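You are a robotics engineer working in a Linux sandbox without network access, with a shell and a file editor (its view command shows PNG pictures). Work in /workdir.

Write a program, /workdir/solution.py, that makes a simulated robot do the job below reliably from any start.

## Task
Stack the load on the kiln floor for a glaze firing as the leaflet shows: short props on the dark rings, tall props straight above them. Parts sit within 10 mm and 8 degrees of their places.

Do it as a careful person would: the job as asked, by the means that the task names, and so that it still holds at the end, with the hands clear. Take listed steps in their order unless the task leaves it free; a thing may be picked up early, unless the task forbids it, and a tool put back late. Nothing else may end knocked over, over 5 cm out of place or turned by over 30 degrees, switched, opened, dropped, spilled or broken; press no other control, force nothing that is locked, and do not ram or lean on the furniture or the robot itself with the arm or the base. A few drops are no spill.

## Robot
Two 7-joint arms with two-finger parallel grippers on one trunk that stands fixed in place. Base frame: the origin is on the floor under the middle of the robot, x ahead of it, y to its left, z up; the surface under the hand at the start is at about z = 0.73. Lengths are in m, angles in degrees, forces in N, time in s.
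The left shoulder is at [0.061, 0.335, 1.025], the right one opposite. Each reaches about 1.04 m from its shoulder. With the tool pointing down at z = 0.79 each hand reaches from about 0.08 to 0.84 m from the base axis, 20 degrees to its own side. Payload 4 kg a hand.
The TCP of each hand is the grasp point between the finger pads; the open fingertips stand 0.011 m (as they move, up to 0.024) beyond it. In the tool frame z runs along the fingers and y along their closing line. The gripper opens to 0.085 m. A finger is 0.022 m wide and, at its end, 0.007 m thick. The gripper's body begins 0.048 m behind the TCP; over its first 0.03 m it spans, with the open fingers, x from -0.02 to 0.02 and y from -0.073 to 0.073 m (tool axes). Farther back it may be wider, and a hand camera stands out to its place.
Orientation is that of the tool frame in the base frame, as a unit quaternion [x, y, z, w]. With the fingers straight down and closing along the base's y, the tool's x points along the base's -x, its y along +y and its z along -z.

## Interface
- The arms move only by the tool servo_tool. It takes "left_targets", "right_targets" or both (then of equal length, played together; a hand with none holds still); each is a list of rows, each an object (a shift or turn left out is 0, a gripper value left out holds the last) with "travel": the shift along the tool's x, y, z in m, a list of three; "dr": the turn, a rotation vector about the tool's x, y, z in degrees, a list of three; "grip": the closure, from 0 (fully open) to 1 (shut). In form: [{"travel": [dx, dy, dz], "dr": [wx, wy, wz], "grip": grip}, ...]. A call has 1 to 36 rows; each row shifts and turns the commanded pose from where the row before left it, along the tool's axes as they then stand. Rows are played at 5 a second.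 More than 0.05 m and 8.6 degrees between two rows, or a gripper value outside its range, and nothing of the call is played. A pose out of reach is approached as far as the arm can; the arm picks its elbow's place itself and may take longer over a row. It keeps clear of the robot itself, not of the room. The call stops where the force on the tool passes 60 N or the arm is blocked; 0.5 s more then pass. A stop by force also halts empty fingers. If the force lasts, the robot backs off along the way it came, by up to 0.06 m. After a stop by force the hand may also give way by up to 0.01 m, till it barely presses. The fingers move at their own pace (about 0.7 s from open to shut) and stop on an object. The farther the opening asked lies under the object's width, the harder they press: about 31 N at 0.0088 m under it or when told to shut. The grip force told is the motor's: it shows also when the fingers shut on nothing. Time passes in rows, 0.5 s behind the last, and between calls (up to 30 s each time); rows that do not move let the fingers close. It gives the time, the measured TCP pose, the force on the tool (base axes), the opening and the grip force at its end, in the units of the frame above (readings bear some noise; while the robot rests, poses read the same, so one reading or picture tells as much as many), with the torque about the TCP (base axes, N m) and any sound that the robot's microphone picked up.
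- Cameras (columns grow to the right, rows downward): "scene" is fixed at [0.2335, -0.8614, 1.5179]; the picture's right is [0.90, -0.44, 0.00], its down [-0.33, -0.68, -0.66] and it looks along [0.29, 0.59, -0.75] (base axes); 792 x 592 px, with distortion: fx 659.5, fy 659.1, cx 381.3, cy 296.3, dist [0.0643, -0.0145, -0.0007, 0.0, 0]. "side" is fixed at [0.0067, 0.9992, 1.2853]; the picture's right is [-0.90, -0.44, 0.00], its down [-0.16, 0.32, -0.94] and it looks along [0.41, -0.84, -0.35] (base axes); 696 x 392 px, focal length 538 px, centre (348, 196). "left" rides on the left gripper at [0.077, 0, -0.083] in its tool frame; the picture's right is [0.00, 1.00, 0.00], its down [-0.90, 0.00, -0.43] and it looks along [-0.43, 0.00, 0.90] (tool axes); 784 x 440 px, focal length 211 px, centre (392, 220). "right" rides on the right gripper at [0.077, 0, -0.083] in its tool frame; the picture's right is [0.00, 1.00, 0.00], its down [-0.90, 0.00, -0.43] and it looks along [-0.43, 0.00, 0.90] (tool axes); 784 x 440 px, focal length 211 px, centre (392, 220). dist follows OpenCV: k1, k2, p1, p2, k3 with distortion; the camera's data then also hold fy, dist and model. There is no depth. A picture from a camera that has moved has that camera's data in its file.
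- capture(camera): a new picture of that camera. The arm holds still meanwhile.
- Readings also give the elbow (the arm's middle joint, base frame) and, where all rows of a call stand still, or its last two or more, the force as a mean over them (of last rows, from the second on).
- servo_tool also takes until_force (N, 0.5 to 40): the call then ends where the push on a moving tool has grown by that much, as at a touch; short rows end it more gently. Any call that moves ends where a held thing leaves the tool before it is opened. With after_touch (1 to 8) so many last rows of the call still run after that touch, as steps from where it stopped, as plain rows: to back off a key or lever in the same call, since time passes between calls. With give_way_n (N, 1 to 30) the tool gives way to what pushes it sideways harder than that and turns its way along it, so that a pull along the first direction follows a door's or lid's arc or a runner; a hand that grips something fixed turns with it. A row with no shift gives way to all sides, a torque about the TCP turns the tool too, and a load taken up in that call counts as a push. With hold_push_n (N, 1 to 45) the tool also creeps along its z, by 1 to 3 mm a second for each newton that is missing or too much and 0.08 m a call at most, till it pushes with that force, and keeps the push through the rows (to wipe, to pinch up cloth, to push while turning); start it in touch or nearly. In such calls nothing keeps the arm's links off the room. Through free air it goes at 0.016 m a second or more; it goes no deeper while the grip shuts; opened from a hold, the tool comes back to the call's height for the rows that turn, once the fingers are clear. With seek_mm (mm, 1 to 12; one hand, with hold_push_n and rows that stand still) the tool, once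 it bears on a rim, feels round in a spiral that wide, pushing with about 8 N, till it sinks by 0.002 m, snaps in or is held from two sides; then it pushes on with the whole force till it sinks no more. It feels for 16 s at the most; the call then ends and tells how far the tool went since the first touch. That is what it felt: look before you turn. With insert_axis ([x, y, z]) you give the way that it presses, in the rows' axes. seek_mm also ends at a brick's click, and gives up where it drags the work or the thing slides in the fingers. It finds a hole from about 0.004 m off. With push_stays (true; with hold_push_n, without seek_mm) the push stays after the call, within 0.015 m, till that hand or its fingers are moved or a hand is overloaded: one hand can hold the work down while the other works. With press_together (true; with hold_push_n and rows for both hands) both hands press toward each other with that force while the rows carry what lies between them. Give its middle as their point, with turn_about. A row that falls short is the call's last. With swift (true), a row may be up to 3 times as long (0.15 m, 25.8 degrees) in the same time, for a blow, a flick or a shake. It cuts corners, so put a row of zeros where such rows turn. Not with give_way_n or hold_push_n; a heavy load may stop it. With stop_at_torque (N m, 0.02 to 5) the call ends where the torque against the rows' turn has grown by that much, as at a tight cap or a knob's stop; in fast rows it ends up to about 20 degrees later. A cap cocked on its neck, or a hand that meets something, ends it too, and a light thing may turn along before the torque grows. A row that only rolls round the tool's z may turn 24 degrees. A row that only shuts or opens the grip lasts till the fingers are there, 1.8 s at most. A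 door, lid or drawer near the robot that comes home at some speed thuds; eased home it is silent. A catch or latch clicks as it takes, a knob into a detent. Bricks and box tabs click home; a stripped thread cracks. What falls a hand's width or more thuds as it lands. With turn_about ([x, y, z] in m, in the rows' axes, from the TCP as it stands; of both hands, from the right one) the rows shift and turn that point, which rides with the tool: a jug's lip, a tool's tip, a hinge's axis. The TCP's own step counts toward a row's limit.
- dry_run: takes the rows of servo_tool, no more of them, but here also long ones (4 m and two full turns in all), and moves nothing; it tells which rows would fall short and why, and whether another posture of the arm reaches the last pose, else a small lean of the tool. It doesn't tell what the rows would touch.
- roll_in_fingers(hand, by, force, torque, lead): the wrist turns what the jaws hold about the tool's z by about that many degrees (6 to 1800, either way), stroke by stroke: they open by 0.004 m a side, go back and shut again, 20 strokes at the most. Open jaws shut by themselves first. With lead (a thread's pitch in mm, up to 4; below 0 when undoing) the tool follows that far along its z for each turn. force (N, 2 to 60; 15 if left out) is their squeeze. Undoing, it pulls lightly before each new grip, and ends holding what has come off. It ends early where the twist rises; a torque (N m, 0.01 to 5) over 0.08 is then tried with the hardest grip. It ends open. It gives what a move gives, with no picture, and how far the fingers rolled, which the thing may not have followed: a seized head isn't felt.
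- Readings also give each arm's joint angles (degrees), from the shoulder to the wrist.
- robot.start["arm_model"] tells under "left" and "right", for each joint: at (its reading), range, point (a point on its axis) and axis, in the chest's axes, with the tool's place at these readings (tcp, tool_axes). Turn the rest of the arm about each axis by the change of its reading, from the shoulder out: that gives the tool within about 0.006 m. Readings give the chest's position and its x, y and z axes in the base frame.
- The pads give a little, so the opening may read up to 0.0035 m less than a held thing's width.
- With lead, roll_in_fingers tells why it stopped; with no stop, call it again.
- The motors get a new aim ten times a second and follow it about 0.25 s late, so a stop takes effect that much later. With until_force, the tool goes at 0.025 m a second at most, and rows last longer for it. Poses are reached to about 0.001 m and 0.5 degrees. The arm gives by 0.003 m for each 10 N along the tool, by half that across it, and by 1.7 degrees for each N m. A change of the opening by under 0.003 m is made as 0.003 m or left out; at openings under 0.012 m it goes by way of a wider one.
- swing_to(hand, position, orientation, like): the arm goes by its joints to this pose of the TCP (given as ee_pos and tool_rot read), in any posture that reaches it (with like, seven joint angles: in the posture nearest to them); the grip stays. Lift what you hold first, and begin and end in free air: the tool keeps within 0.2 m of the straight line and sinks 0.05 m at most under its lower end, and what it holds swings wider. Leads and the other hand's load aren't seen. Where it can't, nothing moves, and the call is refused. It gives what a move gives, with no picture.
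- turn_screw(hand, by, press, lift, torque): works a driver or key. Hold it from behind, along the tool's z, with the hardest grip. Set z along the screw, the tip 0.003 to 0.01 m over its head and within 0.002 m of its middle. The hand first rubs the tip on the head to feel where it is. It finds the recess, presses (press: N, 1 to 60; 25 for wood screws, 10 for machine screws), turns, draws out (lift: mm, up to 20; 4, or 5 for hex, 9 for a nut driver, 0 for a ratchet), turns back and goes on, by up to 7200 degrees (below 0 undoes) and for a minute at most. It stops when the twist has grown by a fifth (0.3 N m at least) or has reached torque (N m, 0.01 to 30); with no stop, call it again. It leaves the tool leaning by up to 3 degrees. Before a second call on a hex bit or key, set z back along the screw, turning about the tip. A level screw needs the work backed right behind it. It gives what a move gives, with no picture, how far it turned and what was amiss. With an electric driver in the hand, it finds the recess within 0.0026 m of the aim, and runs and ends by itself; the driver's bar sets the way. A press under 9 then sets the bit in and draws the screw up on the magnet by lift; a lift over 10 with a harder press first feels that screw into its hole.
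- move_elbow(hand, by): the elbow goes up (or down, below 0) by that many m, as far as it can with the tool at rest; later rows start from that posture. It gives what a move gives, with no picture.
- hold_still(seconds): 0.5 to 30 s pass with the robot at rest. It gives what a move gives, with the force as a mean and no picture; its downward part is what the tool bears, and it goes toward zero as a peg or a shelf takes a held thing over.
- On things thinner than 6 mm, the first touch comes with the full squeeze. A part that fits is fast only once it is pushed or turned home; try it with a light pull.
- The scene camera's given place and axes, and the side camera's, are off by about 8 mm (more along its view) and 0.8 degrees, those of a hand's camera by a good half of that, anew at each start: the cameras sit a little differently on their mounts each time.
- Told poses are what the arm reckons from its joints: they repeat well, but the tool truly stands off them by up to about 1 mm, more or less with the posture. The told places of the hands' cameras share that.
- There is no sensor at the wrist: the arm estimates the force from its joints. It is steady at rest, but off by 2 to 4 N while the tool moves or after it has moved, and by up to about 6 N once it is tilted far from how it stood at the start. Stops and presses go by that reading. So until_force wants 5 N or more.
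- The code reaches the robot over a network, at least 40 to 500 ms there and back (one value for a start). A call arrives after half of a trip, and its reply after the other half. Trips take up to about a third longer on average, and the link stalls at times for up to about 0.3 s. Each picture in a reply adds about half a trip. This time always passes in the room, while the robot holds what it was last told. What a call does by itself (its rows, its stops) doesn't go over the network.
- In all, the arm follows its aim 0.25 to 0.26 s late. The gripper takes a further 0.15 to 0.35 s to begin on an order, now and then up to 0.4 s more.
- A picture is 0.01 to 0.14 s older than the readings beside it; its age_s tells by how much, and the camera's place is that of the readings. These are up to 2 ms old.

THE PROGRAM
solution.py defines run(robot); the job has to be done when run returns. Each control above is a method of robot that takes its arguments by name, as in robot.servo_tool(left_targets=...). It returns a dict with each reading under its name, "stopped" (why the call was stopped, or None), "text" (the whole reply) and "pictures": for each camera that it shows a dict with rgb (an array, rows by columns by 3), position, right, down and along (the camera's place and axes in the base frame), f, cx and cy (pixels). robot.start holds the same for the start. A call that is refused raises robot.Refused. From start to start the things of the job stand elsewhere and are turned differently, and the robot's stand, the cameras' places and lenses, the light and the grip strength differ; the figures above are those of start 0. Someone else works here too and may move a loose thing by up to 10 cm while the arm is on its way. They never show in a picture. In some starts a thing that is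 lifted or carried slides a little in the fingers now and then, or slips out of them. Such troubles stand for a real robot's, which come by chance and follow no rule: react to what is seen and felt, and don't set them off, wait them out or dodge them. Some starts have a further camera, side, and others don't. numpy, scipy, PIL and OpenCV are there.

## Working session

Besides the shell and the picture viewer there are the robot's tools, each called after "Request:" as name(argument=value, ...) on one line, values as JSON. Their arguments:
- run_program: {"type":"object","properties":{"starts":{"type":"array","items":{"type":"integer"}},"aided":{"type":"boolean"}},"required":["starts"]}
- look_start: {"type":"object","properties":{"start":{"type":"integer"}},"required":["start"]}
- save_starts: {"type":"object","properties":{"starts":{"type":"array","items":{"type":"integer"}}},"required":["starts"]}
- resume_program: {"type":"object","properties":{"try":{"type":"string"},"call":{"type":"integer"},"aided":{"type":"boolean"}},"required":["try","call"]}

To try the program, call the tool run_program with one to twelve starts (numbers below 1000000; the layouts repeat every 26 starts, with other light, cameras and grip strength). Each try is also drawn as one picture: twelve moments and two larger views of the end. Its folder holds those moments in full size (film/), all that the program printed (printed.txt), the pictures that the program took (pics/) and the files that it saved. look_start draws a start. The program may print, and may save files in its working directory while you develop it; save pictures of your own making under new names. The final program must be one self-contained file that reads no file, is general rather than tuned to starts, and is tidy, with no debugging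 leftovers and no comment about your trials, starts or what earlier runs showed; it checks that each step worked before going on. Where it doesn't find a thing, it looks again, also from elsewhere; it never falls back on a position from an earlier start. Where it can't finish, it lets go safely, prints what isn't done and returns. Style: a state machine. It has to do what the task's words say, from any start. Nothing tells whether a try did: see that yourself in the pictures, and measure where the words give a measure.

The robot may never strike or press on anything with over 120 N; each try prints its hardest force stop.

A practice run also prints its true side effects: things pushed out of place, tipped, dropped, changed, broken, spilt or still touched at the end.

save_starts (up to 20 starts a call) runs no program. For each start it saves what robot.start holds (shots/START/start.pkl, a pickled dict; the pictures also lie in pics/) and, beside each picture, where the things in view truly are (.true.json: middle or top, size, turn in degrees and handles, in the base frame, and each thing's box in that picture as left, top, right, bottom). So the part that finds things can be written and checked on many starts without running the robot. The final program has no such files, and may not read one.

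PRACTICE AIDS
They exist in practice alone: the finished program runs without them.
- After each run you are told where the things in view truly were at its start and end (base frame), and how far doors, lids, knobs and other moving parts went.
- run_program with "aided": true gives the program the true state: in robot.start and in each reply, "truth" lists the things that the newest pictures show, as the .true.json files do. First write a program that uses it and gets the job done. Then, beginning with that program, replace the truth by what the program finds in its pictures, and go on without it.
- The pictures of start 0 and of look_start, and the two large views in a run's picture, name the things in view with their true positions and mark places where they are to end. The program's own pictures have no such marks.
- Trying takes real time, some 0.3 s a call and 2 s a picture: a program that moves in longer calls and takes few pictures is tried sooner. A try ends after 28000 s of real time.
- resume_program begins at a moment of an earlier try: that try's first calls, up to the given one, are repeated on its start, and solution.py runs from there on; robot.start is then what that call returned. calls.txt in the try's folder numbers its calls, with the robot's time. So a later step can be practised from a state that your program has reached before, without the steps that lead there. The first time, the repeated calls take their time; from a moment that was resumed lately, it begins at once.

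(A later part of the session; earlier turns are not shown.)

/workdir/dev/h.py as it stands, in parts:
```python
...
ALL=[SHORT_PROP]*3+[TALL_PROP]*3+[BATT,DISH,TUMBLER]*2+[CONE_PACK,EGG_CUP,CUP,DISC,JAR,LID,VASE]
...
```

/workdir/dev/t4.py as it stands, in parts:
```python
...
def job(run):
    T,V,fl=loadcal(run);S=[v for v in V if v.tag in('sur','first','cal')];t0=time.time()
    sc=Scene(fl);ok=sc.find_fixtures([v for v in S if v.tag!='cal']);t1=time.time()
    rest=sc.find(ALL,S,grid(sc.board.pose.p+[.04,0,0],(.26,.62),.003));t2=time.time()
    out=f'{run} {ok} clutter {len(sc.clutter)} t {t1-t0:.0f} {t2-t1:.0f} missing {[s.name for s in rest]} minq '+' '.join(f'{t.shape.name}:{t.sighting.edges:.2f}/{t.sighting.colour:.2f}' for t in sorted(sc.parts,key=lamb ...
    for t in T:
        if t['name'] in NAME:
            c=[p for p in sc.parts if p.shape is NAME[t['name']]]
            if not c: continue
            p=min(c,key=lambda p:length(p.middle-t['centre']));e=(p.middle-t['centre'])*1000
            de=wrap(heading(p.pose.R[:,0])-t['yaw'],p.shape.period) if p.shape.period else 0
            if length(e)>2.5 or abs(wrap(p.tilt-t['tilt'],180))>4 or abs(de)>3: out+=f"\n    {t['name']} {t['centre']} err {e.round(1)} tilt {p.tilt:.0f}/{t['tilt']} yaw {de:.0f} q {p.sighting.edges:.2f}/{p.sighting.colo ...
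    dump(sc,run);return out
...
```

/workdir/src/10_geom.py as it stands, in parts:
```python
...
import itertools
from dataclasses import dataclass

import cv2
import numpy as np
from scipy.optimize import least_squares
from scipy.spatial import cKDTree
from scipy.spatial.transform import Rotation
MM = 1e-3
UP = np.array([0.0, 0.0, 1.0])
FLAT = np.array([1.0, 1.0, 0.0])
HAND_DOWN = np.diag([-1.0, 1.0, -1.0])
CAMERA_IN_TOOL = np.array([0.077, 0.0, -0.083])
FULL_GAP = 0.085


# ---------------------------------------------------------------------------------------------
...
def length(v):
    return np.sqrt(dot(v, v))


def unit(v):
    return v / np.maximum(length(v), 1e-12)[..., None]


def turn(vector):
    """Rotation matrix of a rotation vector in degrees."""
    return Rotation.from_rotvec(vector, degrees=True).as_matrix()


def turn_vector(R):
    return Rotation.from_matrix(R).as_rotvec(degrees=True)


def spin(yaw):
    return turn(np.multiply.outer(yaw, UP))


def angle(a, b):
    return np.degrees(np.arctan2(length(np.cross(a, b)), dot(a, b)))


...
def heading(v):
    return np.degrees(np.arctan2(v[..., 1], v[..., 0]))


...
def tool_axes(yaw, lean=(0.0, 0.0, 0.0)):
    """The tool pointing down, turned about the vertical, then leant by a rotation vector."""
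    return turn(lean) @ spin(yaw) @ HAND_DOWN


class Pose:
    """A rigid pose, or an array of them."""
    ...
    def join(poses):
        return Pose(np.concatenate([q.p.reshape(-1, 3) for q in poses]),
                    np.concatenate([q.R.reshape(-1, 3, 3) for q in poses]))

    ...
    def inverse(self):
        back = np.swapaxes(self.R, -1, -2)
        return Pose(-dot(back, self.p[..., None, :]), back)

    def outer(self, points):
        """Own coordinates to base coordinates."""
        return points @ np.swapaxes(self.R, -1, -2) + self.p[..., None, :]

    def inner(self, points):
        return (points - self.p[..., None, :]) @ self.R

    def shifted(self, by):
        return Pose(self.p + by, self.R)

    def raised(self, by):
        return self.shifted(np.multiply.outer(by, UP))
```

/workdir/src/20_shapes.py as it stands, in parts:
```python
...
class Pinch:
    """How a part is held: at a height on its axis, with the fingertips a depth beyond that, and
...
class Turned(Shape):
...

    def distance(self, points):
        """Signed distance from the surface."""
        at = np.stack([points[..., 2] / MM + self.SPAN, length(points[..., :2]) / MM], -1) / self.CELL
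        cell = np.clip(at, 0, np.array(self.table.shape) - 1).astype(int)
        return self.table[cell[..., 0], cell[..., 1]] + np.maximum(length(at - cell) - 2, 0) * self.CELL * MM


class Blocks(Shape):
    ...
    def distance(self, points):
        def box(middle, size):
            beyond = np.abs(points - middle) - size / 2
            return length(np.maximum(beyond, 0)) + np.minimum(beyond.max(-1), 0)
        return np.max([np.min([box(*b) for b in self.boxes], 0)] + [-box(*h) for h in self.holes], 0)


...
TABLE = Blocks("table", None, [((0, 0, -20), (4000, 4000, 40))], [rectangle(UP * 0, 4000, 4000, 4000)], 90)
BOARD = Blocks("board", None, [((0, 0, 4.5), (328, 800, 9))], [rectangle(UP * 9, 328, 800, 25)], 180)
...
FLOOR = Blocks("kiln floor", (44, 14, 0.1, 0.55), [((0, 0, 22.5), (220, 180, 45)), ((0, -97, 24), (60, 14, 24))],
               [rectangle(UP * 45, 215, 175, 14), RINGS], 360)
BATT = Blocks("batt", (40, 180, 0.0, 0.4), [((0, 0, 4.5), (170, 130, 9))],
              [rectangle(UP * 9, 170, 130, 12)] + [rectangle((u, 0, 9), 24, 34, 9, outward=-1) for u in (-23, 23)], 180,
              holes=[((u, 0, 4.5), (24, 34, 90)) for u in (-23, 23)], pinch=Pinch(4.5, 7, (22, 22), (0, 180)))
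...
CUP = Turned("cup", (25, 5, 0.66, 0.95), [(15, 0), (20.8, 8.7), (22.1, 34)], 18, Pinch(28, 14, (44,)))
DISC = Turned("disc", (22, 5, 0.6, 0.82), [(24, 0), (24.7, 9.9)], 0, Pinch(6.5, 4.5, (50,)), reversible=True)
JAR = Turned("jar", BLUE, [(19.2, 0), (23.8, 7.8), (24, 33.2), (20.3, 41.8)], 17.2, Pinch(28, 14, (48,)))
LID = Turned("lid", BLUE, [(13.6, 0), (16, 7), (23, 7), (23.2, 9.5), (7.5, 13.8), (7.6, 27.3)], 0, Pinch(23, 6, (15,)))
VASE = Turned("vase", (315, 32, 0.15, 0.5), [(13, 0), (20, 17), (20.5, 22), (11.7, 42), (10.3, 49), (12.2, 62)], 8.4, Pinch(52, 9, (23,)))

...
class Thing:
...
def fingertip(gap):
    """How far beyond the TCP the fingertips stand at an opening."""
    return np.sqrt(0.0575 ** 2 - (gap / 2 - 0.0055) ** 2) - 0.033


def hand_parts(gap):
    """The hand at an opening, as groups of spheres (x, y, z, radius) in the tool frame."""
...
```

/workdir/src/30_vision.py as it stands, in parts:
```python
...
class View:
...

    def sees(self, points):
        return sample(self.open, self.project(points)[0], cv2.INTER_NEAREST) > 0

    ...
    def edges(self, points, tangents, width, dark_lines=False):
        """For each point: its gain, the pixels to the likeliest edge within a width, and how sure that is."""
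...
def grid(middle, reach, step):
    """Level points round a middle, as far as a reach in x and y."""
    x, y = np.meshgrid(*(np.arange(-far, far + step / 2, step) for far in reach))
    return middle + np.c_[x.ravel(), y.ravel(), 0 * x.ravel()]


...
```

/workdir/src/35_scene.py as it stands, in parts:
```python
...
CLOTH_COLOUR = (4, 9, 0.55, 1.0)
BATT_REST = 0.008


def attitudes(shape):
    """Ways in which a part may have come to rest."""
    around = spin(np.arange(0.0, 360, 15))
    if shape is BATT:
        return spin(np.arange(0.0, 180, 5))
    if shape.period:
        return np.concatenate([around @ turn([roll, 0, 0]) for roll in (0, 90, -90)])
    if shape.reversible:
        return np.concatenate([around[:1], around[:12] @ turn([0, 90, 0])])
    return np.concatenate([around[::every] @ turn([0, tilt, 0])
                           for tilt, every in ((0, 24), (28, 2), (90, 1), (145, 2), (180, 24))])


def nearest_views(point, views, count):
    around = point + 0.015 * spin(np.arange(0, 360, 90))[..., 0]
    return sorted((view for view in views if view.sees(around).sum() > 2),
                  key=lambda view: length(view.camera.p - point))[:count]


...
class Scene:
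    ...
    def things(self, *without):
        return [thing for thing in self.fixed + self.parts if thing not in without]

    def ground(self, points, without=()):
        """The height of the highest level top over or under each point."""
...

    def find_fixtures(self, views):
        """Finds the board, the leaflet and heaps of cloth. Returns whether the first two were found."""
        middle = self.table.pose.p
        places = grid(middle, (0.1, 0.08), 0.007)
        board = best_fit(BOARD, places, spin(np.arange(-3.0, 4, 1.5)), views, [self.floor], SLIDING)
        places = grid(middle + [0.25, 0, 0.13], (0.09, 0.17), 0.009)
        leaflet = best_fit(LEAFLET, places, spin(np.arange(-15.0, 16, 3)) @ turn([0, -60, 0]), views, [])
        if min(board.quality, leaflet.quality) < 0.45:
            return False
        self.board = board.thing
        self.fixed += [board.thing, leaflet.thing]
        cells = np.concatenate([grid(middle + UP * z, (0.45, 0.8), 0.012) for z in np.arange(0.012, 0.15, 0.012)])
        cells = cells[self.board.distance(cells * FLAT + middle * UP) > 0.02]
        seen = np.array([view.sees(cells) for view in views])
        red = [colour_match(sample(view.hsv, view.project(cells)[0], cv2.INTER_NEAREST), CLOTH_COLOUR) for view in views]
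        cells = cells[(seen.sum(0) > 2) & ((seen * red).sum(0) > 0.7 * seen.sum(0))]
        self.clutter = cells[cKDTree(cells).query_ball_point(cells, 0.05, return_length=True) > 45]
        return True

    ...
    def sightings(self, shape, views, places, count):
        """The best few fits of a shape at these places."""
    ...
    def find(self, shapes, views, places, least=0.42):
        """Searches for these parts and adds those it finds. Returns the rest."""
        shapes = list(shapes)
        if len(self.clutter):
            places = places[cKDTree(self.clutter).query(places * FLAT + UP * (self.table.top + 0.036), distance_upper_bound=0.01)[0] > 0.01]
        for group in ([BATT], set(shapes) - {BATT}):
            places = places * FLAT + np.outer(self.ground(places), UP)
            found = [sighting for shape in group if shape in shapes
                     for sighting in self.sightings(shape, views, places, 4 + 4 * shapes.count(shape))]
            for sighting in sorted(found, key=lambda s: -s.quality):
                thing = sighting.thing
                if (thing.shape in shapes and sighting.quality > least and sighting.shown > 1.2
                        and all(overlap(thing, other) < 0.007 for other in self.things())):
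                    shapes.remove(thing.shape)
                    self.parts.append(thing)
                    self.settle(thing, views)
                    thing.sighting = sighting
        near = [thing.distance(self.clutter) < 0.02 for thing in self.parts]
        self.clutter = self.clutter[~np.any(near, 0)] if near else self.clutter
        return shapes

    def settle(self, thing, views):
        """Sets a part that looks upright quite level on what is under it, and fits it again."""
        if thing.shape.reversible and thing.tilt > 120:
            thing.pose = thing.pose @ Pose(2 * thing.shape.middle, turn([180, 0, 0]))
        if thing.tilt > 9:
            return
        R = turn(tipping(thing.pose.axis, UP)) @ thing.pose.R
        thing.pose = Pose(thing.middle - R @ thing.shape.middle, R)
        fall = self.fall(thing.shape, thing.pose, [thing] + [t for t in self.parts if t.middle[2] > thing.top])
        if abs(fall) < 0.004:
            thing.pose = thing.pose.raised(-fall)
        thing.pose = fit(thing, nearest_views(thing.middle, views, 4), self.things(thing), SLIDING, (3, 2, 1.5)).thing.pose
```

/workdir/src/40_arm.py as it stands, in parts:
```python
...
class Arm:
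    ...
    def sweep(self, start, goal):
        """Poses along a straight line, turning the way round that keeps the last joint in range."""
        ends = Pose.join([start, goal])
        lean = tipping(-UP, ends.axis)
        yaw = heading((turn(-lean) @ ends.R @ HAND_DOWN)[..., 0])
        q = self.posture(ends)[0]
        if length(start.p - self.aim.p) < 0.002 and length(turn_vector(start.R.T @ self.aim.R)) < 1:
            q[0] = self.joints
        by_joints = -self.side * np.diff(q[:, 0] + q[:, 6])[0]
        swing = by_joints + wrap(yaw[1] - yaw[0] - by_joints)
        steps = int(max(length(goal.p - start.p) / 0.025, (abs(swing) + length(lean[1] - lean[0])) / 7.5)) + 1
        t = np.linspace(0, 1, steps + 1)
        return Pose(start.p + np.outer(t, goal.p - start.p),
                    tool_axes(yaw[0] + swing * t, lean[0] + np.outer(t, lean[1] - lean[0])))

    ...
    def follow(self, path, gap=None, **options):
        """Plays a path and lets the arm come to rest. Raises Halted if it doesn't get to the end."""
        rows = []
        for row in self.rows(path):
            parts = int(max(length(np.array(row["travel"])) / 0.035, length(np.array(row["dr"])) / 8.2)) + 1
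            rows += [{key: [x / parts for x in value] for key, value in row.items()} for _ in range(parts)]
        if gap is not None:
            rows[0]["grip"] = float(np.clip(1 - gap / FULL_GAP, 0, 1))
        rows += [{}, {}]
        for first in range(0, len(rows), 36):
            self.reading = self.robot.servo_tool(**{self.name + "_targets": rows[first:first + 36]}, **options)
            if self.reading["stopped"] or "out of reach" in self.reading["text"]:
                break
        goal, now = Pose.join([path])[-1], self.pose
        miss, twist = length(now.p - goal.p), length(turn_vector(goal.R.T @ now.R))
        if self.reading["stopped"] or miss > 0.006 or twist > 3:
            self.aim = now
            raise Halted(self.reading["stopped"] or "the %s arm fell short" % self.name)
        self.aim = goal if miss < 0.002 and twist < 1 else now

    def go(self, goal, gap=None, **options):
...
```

```bash
cd /workdir && python3 - <<'EOF'
import re
def sub(f,a,b):
    s=open(f).read(); assert s.count(a)==1,(f,a,s.count(a)); open(f,'w').write(s.replace(a,b))
sub('src/20_shapes.py','[(13, 0), (20, 17), (20.5, 22), (11.7, 42), (10.3, 49), (12.2, 62)], 8.4, Pinch(52, 9, (23,)))','[(15, 0), (20.4, 18), (20.4, 23), (11, 47), (12.2, 64)], 8.6, Pinch(58, 11, (24,)))')
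sub('src/20_shapes.py','Pinch(6.5, 4.5, (50,))','Pinch(7, 4, (50,))')
sub('src/10_geom.py','from scipy.optimize import least_squares\n','')
sub('src/10_geom.py','from dataclasses import dataclass\n','from collections import Counter\nfrom dataclasses import dataclass\nfrom enum import Enum, auto\n')
sub('src/10_geom.py','FULL_GAP = 0.085\n','FULL_GAP = 0.085\nAROUND = np.arange(0.0, 360, 15)\n')
sub('src/10_geom.py','''    def raised(self, by):
        return self.shifted(np.multiply.outer(by, UP))
''','''    def raised(self, by):
        return self.shifted(np.multiply.outer(by, UP))

    def spun(self, yaw):
        return self @ Pose(np.zeros(3), spin(yaw))

    def twist_to(self, other):
        """The angle between two orientations."""
        return np.degrees(np.arccos(np.clip(((self.R * other.R).sum((-1, -2)) - 1) / 2, -1, 1)))
''')
sub('src/20_shapes.py','''    def distance(self, points):
        return self.shape.distance(self.pose.inner(points))
''','''    def distance(self, points):
        return self.shape.distance(self.pose.inner(points))

    def reversed(self):
        """Its pose with the other end for its foot."""
        return self.pose @ Pose(2 * self.shape.middle, turn([180, 0, 0]))
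''')
sub('src/35_scene.py','thing.pose = thing.pose @ Pose(2 * thing.shape.middle, turn([180, 0, 0]))','thing.pose = thing.reversed()')
sub('src/35_scene.py','    around = spin(np.arange(0.0, 360, 15))\n','    around = spin(AROUND)\n')
sub('src/35_scene.py','''    return sorted((view for view in views if view.sees(around).sum() > 2),
                  key=lambda view: length(view.camera.p - point))[:count]''','''    return sorted((view for view in views if view.sees(around).sum() > 2),
                  key=lambda view: length(view.camera.p - point) * max(1, view.slant(point) / 45) ** 3)[:count]''')
sub('src/30_vision.py','''    def sees(self, points):''','''    def slant(self, point):
        return angle(point - self.camera.p, self.camera.axis)

    def sees(self, points):''')
sub('src/35_scene.py','''    def find_fixtures(self, views):''','''    def room(self, poses, spheres, things):
        """The least room, up to a limit, that these things and the clutter leave round spheres that
        ride on each pose. Fingertips may come closer to level tops, whose height is well known."""
        points = poses.outer(spheres[:, :3])
        count, points = points.shape[:-1], points.reshape(-1, 3)
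        radii = np.broadcast_to(spheres[:, 3], count).ravel()
        rooms, reach = np.full(len(points), AMPLE_ROOM), radii + AMPLE_ROOM

        def near(corners):
            low, high = corners.min(0), corners.max(0)
            some = np.flatnonzero(points[:, 2] - reach < high[2])
            for i in (1, 0):
                some = some[np.abs(points[some, i] - (low[i] + high[i]) / 2) < (high[i] - low[i]) / 2 + reach[some]]
            return some

        for thing in things:
            some = near(thing.pose.outer(thing.shape.hull))
            if len(some):
                scale = np.where((radii[some] < 0.003) & (thing.shape in (TABLE, BOARD, FLOOR, BATT)), 3, 1)
                rooms[some] = np.minimum(rooms[some], scale * (thing.distance(points[some]) - radii[some]))
        if len(self.clutter):
            some = near(self.clutter)
            apart = cKDTree(self.clutter).query(points[some], distance_upper_bound=reach.max())[0]
            rooms[some] = np.minimum(rooms[some], apart - radii[some])
        return rooms.reshape(count).min(-1)

    def find_fixtures(self, views):''')
sub('src/35_scene.py','BATT_REST = 0.008\n','BATT_REST = 0.008\nAMPLE_ROOM = 0.03\n')
sub('src/35_scene.py','''        """Searches for these parts and adds those it finds. Returns the rest."""
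        shapes = list(shapes)
''','''        """Searches for these parts, adds those it finds and returns their sightings."""
        shapes, added = list(shapes), []
''')
sub('src/35_scene.py','''                    thing.sighting = sighting
''','''                    added.append(sighting)
''')
sub('src/35_scene.py','''        return shapes
''','''        return added
''')
sub('src/40_arm.py','''        self.aim = goal if miss < 0.002 and twist < 1 else now
''','''        self.aim = Pose((goal.p + now.p) / 2, goal.R @ turn(turn_vector(goal.R.T @ now.R) / 2))
''')
sub('src/40_arm.py','''        miss, twist = length(now.p - goal.p), length(turn_vector(goal.R.T @ now.R))
        if self.reading["stopped"] or miss > 0.006 or twist > 3:''','''        if self.reading["stopped"] or length(now.p - goal.p) > 0.006 or now.twist_to(goal) > 3:''')
sub('src/40_arm.py','length(turn_vector(start.R.T @ self.aim.R)) < 1','start.twist_to(self.aim) < 1')
sub('dev/t4.py',"rest=sc.find(ALL,S,grid(sc.board.pose.p+[.04,0,0],(.26,.62),.003));t2=time.time()","got=sc.find(ALL,S,grid(sc.board.pose.p+[.04,0,0],(.26,.62),.003));t2=time.time();rest=list((Counter(ALL)-Counter(t.shape for t in sc.parts)).elements())\n    for s in got: s.thing.sighting=s")
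EOF
cat > src/50_planner.py <<'EOF'


# ---------------------------------------------------------------------------------------------
# Planning
# ---------------------------------------------------------------------------------------------

SET_DOWN_GAP = 0.0015
TRAVEL_ROOM = 0.022
PITCHES = (0, 15, 28, 38, 45, 52, 60, 75, 90, 120, 135)


def hand(gap):
    return np.vstack(hand_parts(gap))


def loaded_hand(width, shape, held):
    """The spheres of a hand with a part in it."""
    points = held.outer(np.vstack([shape.hull, shape.edges[::2, 0]]))
    return np.vstack([hand(width), np.c_[points, np.full(len(points), 0.003)]])


def level_spin(pose):
    """The spin of a part about its own axis that makes its y level."""
    return heading(pose.R[2]) if angle(pose.axis, UP) > 3 else 0.0


@dataclass
class Stance:
    """The hand round a part, with the part's pose and the opening that the fingers have there."""
    cost: float
    part: Pose = None
    opening: float = 0.0


@dataclass
class Move:
    """A way to take a part from one stance to another; held is its pose in the tool's frame."""
    arm: Arm
    thing: Thing
    held: Pose
    width: float
    pick: Stance
    place: Stance = None

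    @property
    def cost(self):
        return self.pick.cost + self.place.cost

    def tool(self, part):
        return part @ self.held.inverse()


class Planner:
    """Chooses grasps, viewpoints and routes that the arms reach and that keep clear of things."""

    def __init__(self, scene, arms):
        self.scene, self.arms, self.failures = scene, arms, []

    def strain(self, arm, tools):
        """A cost for poses near the limits of the arm's reach, or like one that has failed."""
        ease = np.minimum(arm.ease(tools), arm.ease(tools.raised(0.08)))
        cost = np.where(ease > 0, 4 * np.exp(-np.abs(ease) / 10), np.inf)
        for failed_arm, pose in self.failures:
            if failed_arm is arm:
                cost += 8 * (length(tools.p - pose.p) < 0.04) * np.exp(-(tools.twist_to(pose) / 35) ** 2)
        return cost

    def stance(self, arm, thing, parts, held, width):
        """The best of these poses of a part, which all fill the same space, for a hand that comes from above."""
        tools = parts @ held.inverse()
        lean, roll = angle(tools.axis, -UP), angle(tools.R[..., 1], UP) - 90
        cost = self.strain(arm, tools) + (lean / 35) ** 2 + (roll / 10) ** 2
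        usable = np.isfinite(cost) & (lean < 66) & (np.abs(roll) < 20)
        best = Stance(np.inf)
        if usable.any():
            parts, cost, way = parts[usable], cost[usable], tools[usable].raised([[0], [0.02], [0.045]])
            shut = hand(width)[hand(width)[:, 2] > fingertip(width) - 0.005]
            for opening in width + np.array([0.024, 0.016, 0.01]):
                own = self.scene.room(way[:, :1], hand(opening), [Thing(thing.shape, parts[0])]).min()
                other = self.scene.room(way, np.vstack([hand(opening), shut]), self.scene.things(thing)).min(0)
                risk = 15 * np.exp(-own / 0.003) + 30 * np.exp(-other / 0.0035)
                total = np.where(np.minimum(own, other) > 0.001, cost + risk, np.inf)
                if total.min() < best.cost:
                    best = Stance(total.min(), parts[np.argmin(total)], opening)
        return best

    def picks(self, thing):
        """All ways to take hold of a part, the best first."""
        shape, pinch, found = thing.shape, thing.shape.pinch, []
        poses = [thing.pose, thing.reversed()] if shape.reversible and thing.tilt > 45 else [thing.pose]
        height = pinch.height * MM if thing.tilt < 115 else shape.height / 2
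        for pose, arm, pitch, sign, (direction, width) in itertools.product(
                poses, self.arms, PITCHES, (1, -1), list(zip(pinch.directions or (0,), pinch.widths))):
            if (pitch, sign) == (0, -1) or abs(pitch - angle(pose.axis, UP)) > (30 if thing.tilt < 10 else 62):
                continue
            parts = pose.spun([0.0] if shape.period else AROUND + level_spin(pose))
            R = spin(direction - 90.0) @ turn([0, sign * pitch, 0]) @ HAND_DOWN
            for share in (1.0, 0.6, 0.3):
                held = Pose(UP * height + R[:, 2] * (share * pinch.depth * MM - fingertip(width * MM)), R).inverse()
                if not shape.period:
                    parts = parts.spun(90.0 * (share == 1.0))
                pick = self.stance(arm, thing, parts, held, width * MM)
                pick.cost += 4 * (1 - share)
                if np.isfinite(pick.cost):
                    found.append(Move(arm, thing, held, width * MM, pick))
                if pick.cost < 3:
                    break
        return sorted(found, key=lambda move: move.pick.cost)

    def placing(self, move, goal, any_turn=False):
        """The best stance for setting a held part down at a goal."""
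        period = move.thing.shape.period
        spins = np.arange(0.0, 360, period) if period and not any_turn else AROUND + level_spin(goal) + 90 * (not period)
        return self.stance(move.arm, move.thing, goal.raised(SET_DOWN_GAP).spun(spins), move.held, move.width)

    def best_move(self, picks, goals, any_turn=False):
        """The best way to one of some goals, or None."""
        best = None
        for pick, goal in itertools.product(picks, goals):
            if best and pick.pick.cost + 1 > best.cost:
                break
            move = Move(pick.arm, pick.thing, pick.held, pick.width, pick.pick, self.placing(pick, goal, any_turn))
            if move.cost < (best.cost if best else np.inf):
                best = move
        return best

    def free_spots(self, thing):
        """A few roomy, level places to set a part down: upright, or on its side if it is upside down."""
        scene, shape = self.scene, thing.shape
        places = grid(scene.board.pose.p, (0.14, 0.6), 0.015)
        places[:, 2] = scene.ground(places, [thing])
        rims = places[:, None] + (shape.radius + 0.005) * spin(AROUND[::2])[..., 0]
        level = (np.abs(scene.ground(rims, [thing]) - places[:, 2:]) < 0.001).all(1)
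        known = (scene.board.distance(places) < 0.001) | (length(places - thing.middle) < 0.05)
        places = places[level & known & (places[:, 2] < scene.board.top + 0.001)]
        room = np.min([other.distance(places + UP * 0.015) for other in scene.things(thing, scene.table, scene.board)], 0)
        worth = np.minimum(room - shape.radius, 0.06) - 0.08 * length(places - scene.floor.pose.p)
        worth[room < shape.radius + 0.012] = -np.inf
        spots = []
        while len(spots) < 4 and np.isfinite(worth.max(initial=-np.inf)):
            spots.append(Pose(places[np.argmax(worth)]))
            worth[length(places - spots[-1].p) < 0.08] = -np.inf
        if thing.tilt < 115:
            return spots
        lying = Pose([-shape.height / 2, 0, shape.hull[:, 0].max()], turn([0, 90, 0]))
        return [spot.spun(yaw) @ lying for spot in spots[:2] for yaw in AROUND[::4]]

    def route(self, arm, start, goal, spheres, without=()):
        """A path up from a start, over whatever is in the way, and down to a goal."""
        line = arm.sweep(start, goal)
        bow = np.outer(np.sin(np.linspace(0, np.pi, len(line))), [1, 0, 0])
        line = max((line.shifted(bow * out) for out in (0, 0.05, 0.1, 0.15)), key=lambda path: min(arm.ease(path).min(), 12))
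        levels = min(start.p[2], goal.p[2]) + np.arange(0, 0.4, 0.012)
        tight = self.scene.room(line.raised(levels[:, None] - line.p[:, 2]), spheres, self.scene.things(*without)) < TRAVEL_ROOM
        need = np.where(tight, levels[:, None] + 0.012, levels[0]).max(0)
        need = np.pad(need, 1, "edge")
        need = np.max([need[:-2], need[1:-1], need[2:]], 0)
        need[[0, -1]] = np.maximum(need[[0, -1]], [start.p[2], goal.p[2]])
        heights = np.minimum(np.maximum.accumulate(need), np.maximum.accumulate(need[::-1])[::-1])
        over = line.raised(heights - line.p[:, 2])
        return Pose.join([over[0], over, over[-1], goal])

    def viewpoint(self, arm, point, bearing, distance):
        """The cost and the pose of a hand that looks at a point from a bearing, as seen from the shoulder."""
        outward = unit((point - arm.shoulder) * FLAT)
        lean, back = (a.ravel() for a in np.meshgrid([0, -12, 12, -24, 24, -36], distance + np.array([0, 0.04, 0.08, 0.14])))
        axes = tool_axes(heading(outward) + bearing * arm.side, np.outer(lean, np.cross(UP, outward)))
        tools = Pose(point - back[:, None] * axes[..., 2], axes)
        cost = self.strain(arm, tools) + (lean / 25) ** 2 + (back - distance) / 0.04
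        cost[self.scene.room(tools, hand(FULL_GAP), self.scene.things()) < AMPLE_ROOM] = np.inf
        return cost.min(), tools[np.argmin(cost)]
EOF
OMP_NUM_THREADS=1 python3 dev/t4.py
```

```text
008_start1 True clutter 703 t 1 13 missing [] minq cone pack:0.66/0.56 tall prop:0.75/0.95 vase:0.76/0.97
008_start3 True clutter 562 t 1 13 missing [] minq tall prop:0.63/0.96 tall prop:0.65/0.97 batt:0.69/0.84
    short kiln prop [0.391, 0.391, 0.743] err [-2.3 -1.   1.1] tilt 91/90 yaw 0 q 0.79/0.92
    cone pack [0.25, 0.12, 0.756] err [-2.6 -0.4 -1.2] tilt 9/0 yaw -1 q 0.69/0.60
012_start2 True clutter 56 t 1 13 missing [] minq cone pack:0.61/0.64 lid:0.73/0.99 vase:0.75/0.99
012_start4 True clutter 748 t 1 14 missing [] minq cone pack:0.65/0.53 short prop:0.71/0.95 lid:0.73/0.99
    cone pack [0.238, 0.112, 0.756] err [-0.7 -1.   1.3] tilt 0/0 yaw 180 q 0.65/0.53
012_start6 True clutter 191 t 1 14 missing [] minq vase:0.69/0.96 cone pack:0.69/0.64 tall prop:0.70/0.87
    tall kiln prop [0.596, -0.549, 0.761] err [0.4 2.7 1.3] tilt 0/0 yaw 0 q 0.74/0.95
    tall kiln prop [0.531, -0.548, 0.743] err [-0.3  3.3  0.8] tilt 90/90 yaw 0 q 0.70/0.87
    tall kiln prop [0.479, -0.447, 0.77] err [0.5 3.4 1.3] tilt 0/0 yaw 0 q 0.82/0.93
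    vented kiln batt [0.605, -0.355, 0.751] err [0.5 3.3 1.3] tilt 0/0 yaw 0 q 0.84/0.87
    small tumbler [0.524, -0.624, 0.755] err [0.2 2.8 1.2] tilt 0/0 yaw 0 q 0.79/0.92
    small tumbler [0.403, -0.416, 0.764] err [0.4 3.  1.2] tilt 0/0 yaw 0 q 0.79/0.96
    egg cup [0.469, -0.298, 0.76] err [0.3 2.9 1.2] tilt 0/0 yaw 0 q 0.83/0.87
    little jar [0.48, 0.09, 0.76] err [-0.1  1.6  2.1] tilt 180/0 yaw 0 q 0.78/0.77
012_start8 True clutter 714 t 1 14 missing [] minq cone pack:0.72/0.72 vase:0.74/0.96 tumbler:0.75/0.94
    small tumbler [0.405, -0.36, 0.755] err [ 2.4 -1.3  0.5] tilt 0/0 yaw 0 q 0.75/0.94
    small tumbler [0.496, -0.393, 0.755] err [ 2.7 -0.3  0.5] tilt 0/0 yaw 0 q 0.81/0.91
012_start9 True clutter 337 t 1 13 missing [] minq tall prop:0.59/0.95 cone pack:0.66/0.75 vase:0.69/0.98
012_start11 True clutter 84 t 1 14 missing [] minq cone pack:0.57/0.60 tall prop:0.65/0.94 cup:0.69/0.92
    tall kiln prop [0.316, -0.403, 0.761] err [ 2.3 -0.8  0.8] tilt 0/0 yaw 0 q 0.74/0.96
    tall kiln prop [0.369, -0.401, 0.743] err [ 2.4 -0.3  0.6] tilt 89/90 yaw 0 q 0.65/0.94
    cone pack [0.3, 0.22, 0.756] err [-0.  -1.1  1.3] tilt 0/0 yaw 180 q 0.57/0.60
012_start13 True clutter 385 t 2 14 missing [] minq cone pack:0.61/0.68 tall prop:0.63/1.00 tall prop:0.66/0.96
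    tall kiln prop [0.641, -0.223, 0.743] err [-2.2 -1.6  1.6] tilt 90/90 yaw 0 q 0.63/1.00
    cone pack [0.269, -0.007, 0.756] err [-1.4 -1.   1.1] tilt 0/0 yaw 180 q 0.61/0.68
012_start15 True clutter 525 t 1 15 missing [] minq cone pack:0.62/0.61 short prop:0.64/0.85 tall prop:0.72/0.97
    cone pack [0.401, 0.22, 0.756] err [ 0.7 -0.7  0.8] tilt 0/0 yaw 180 q 0.62/0.61
012_start16 True clutter 427 t 2 16 missing [] minq cone pack:0.69/0.61 cup:0.71/0.92 vase:0.72/0.96
012_start20 True clutter 540 t 2 15 missing [] minq vase:0.74/0.98 egg cup:0.76/0.84 cone pack:0.76/0.66
```

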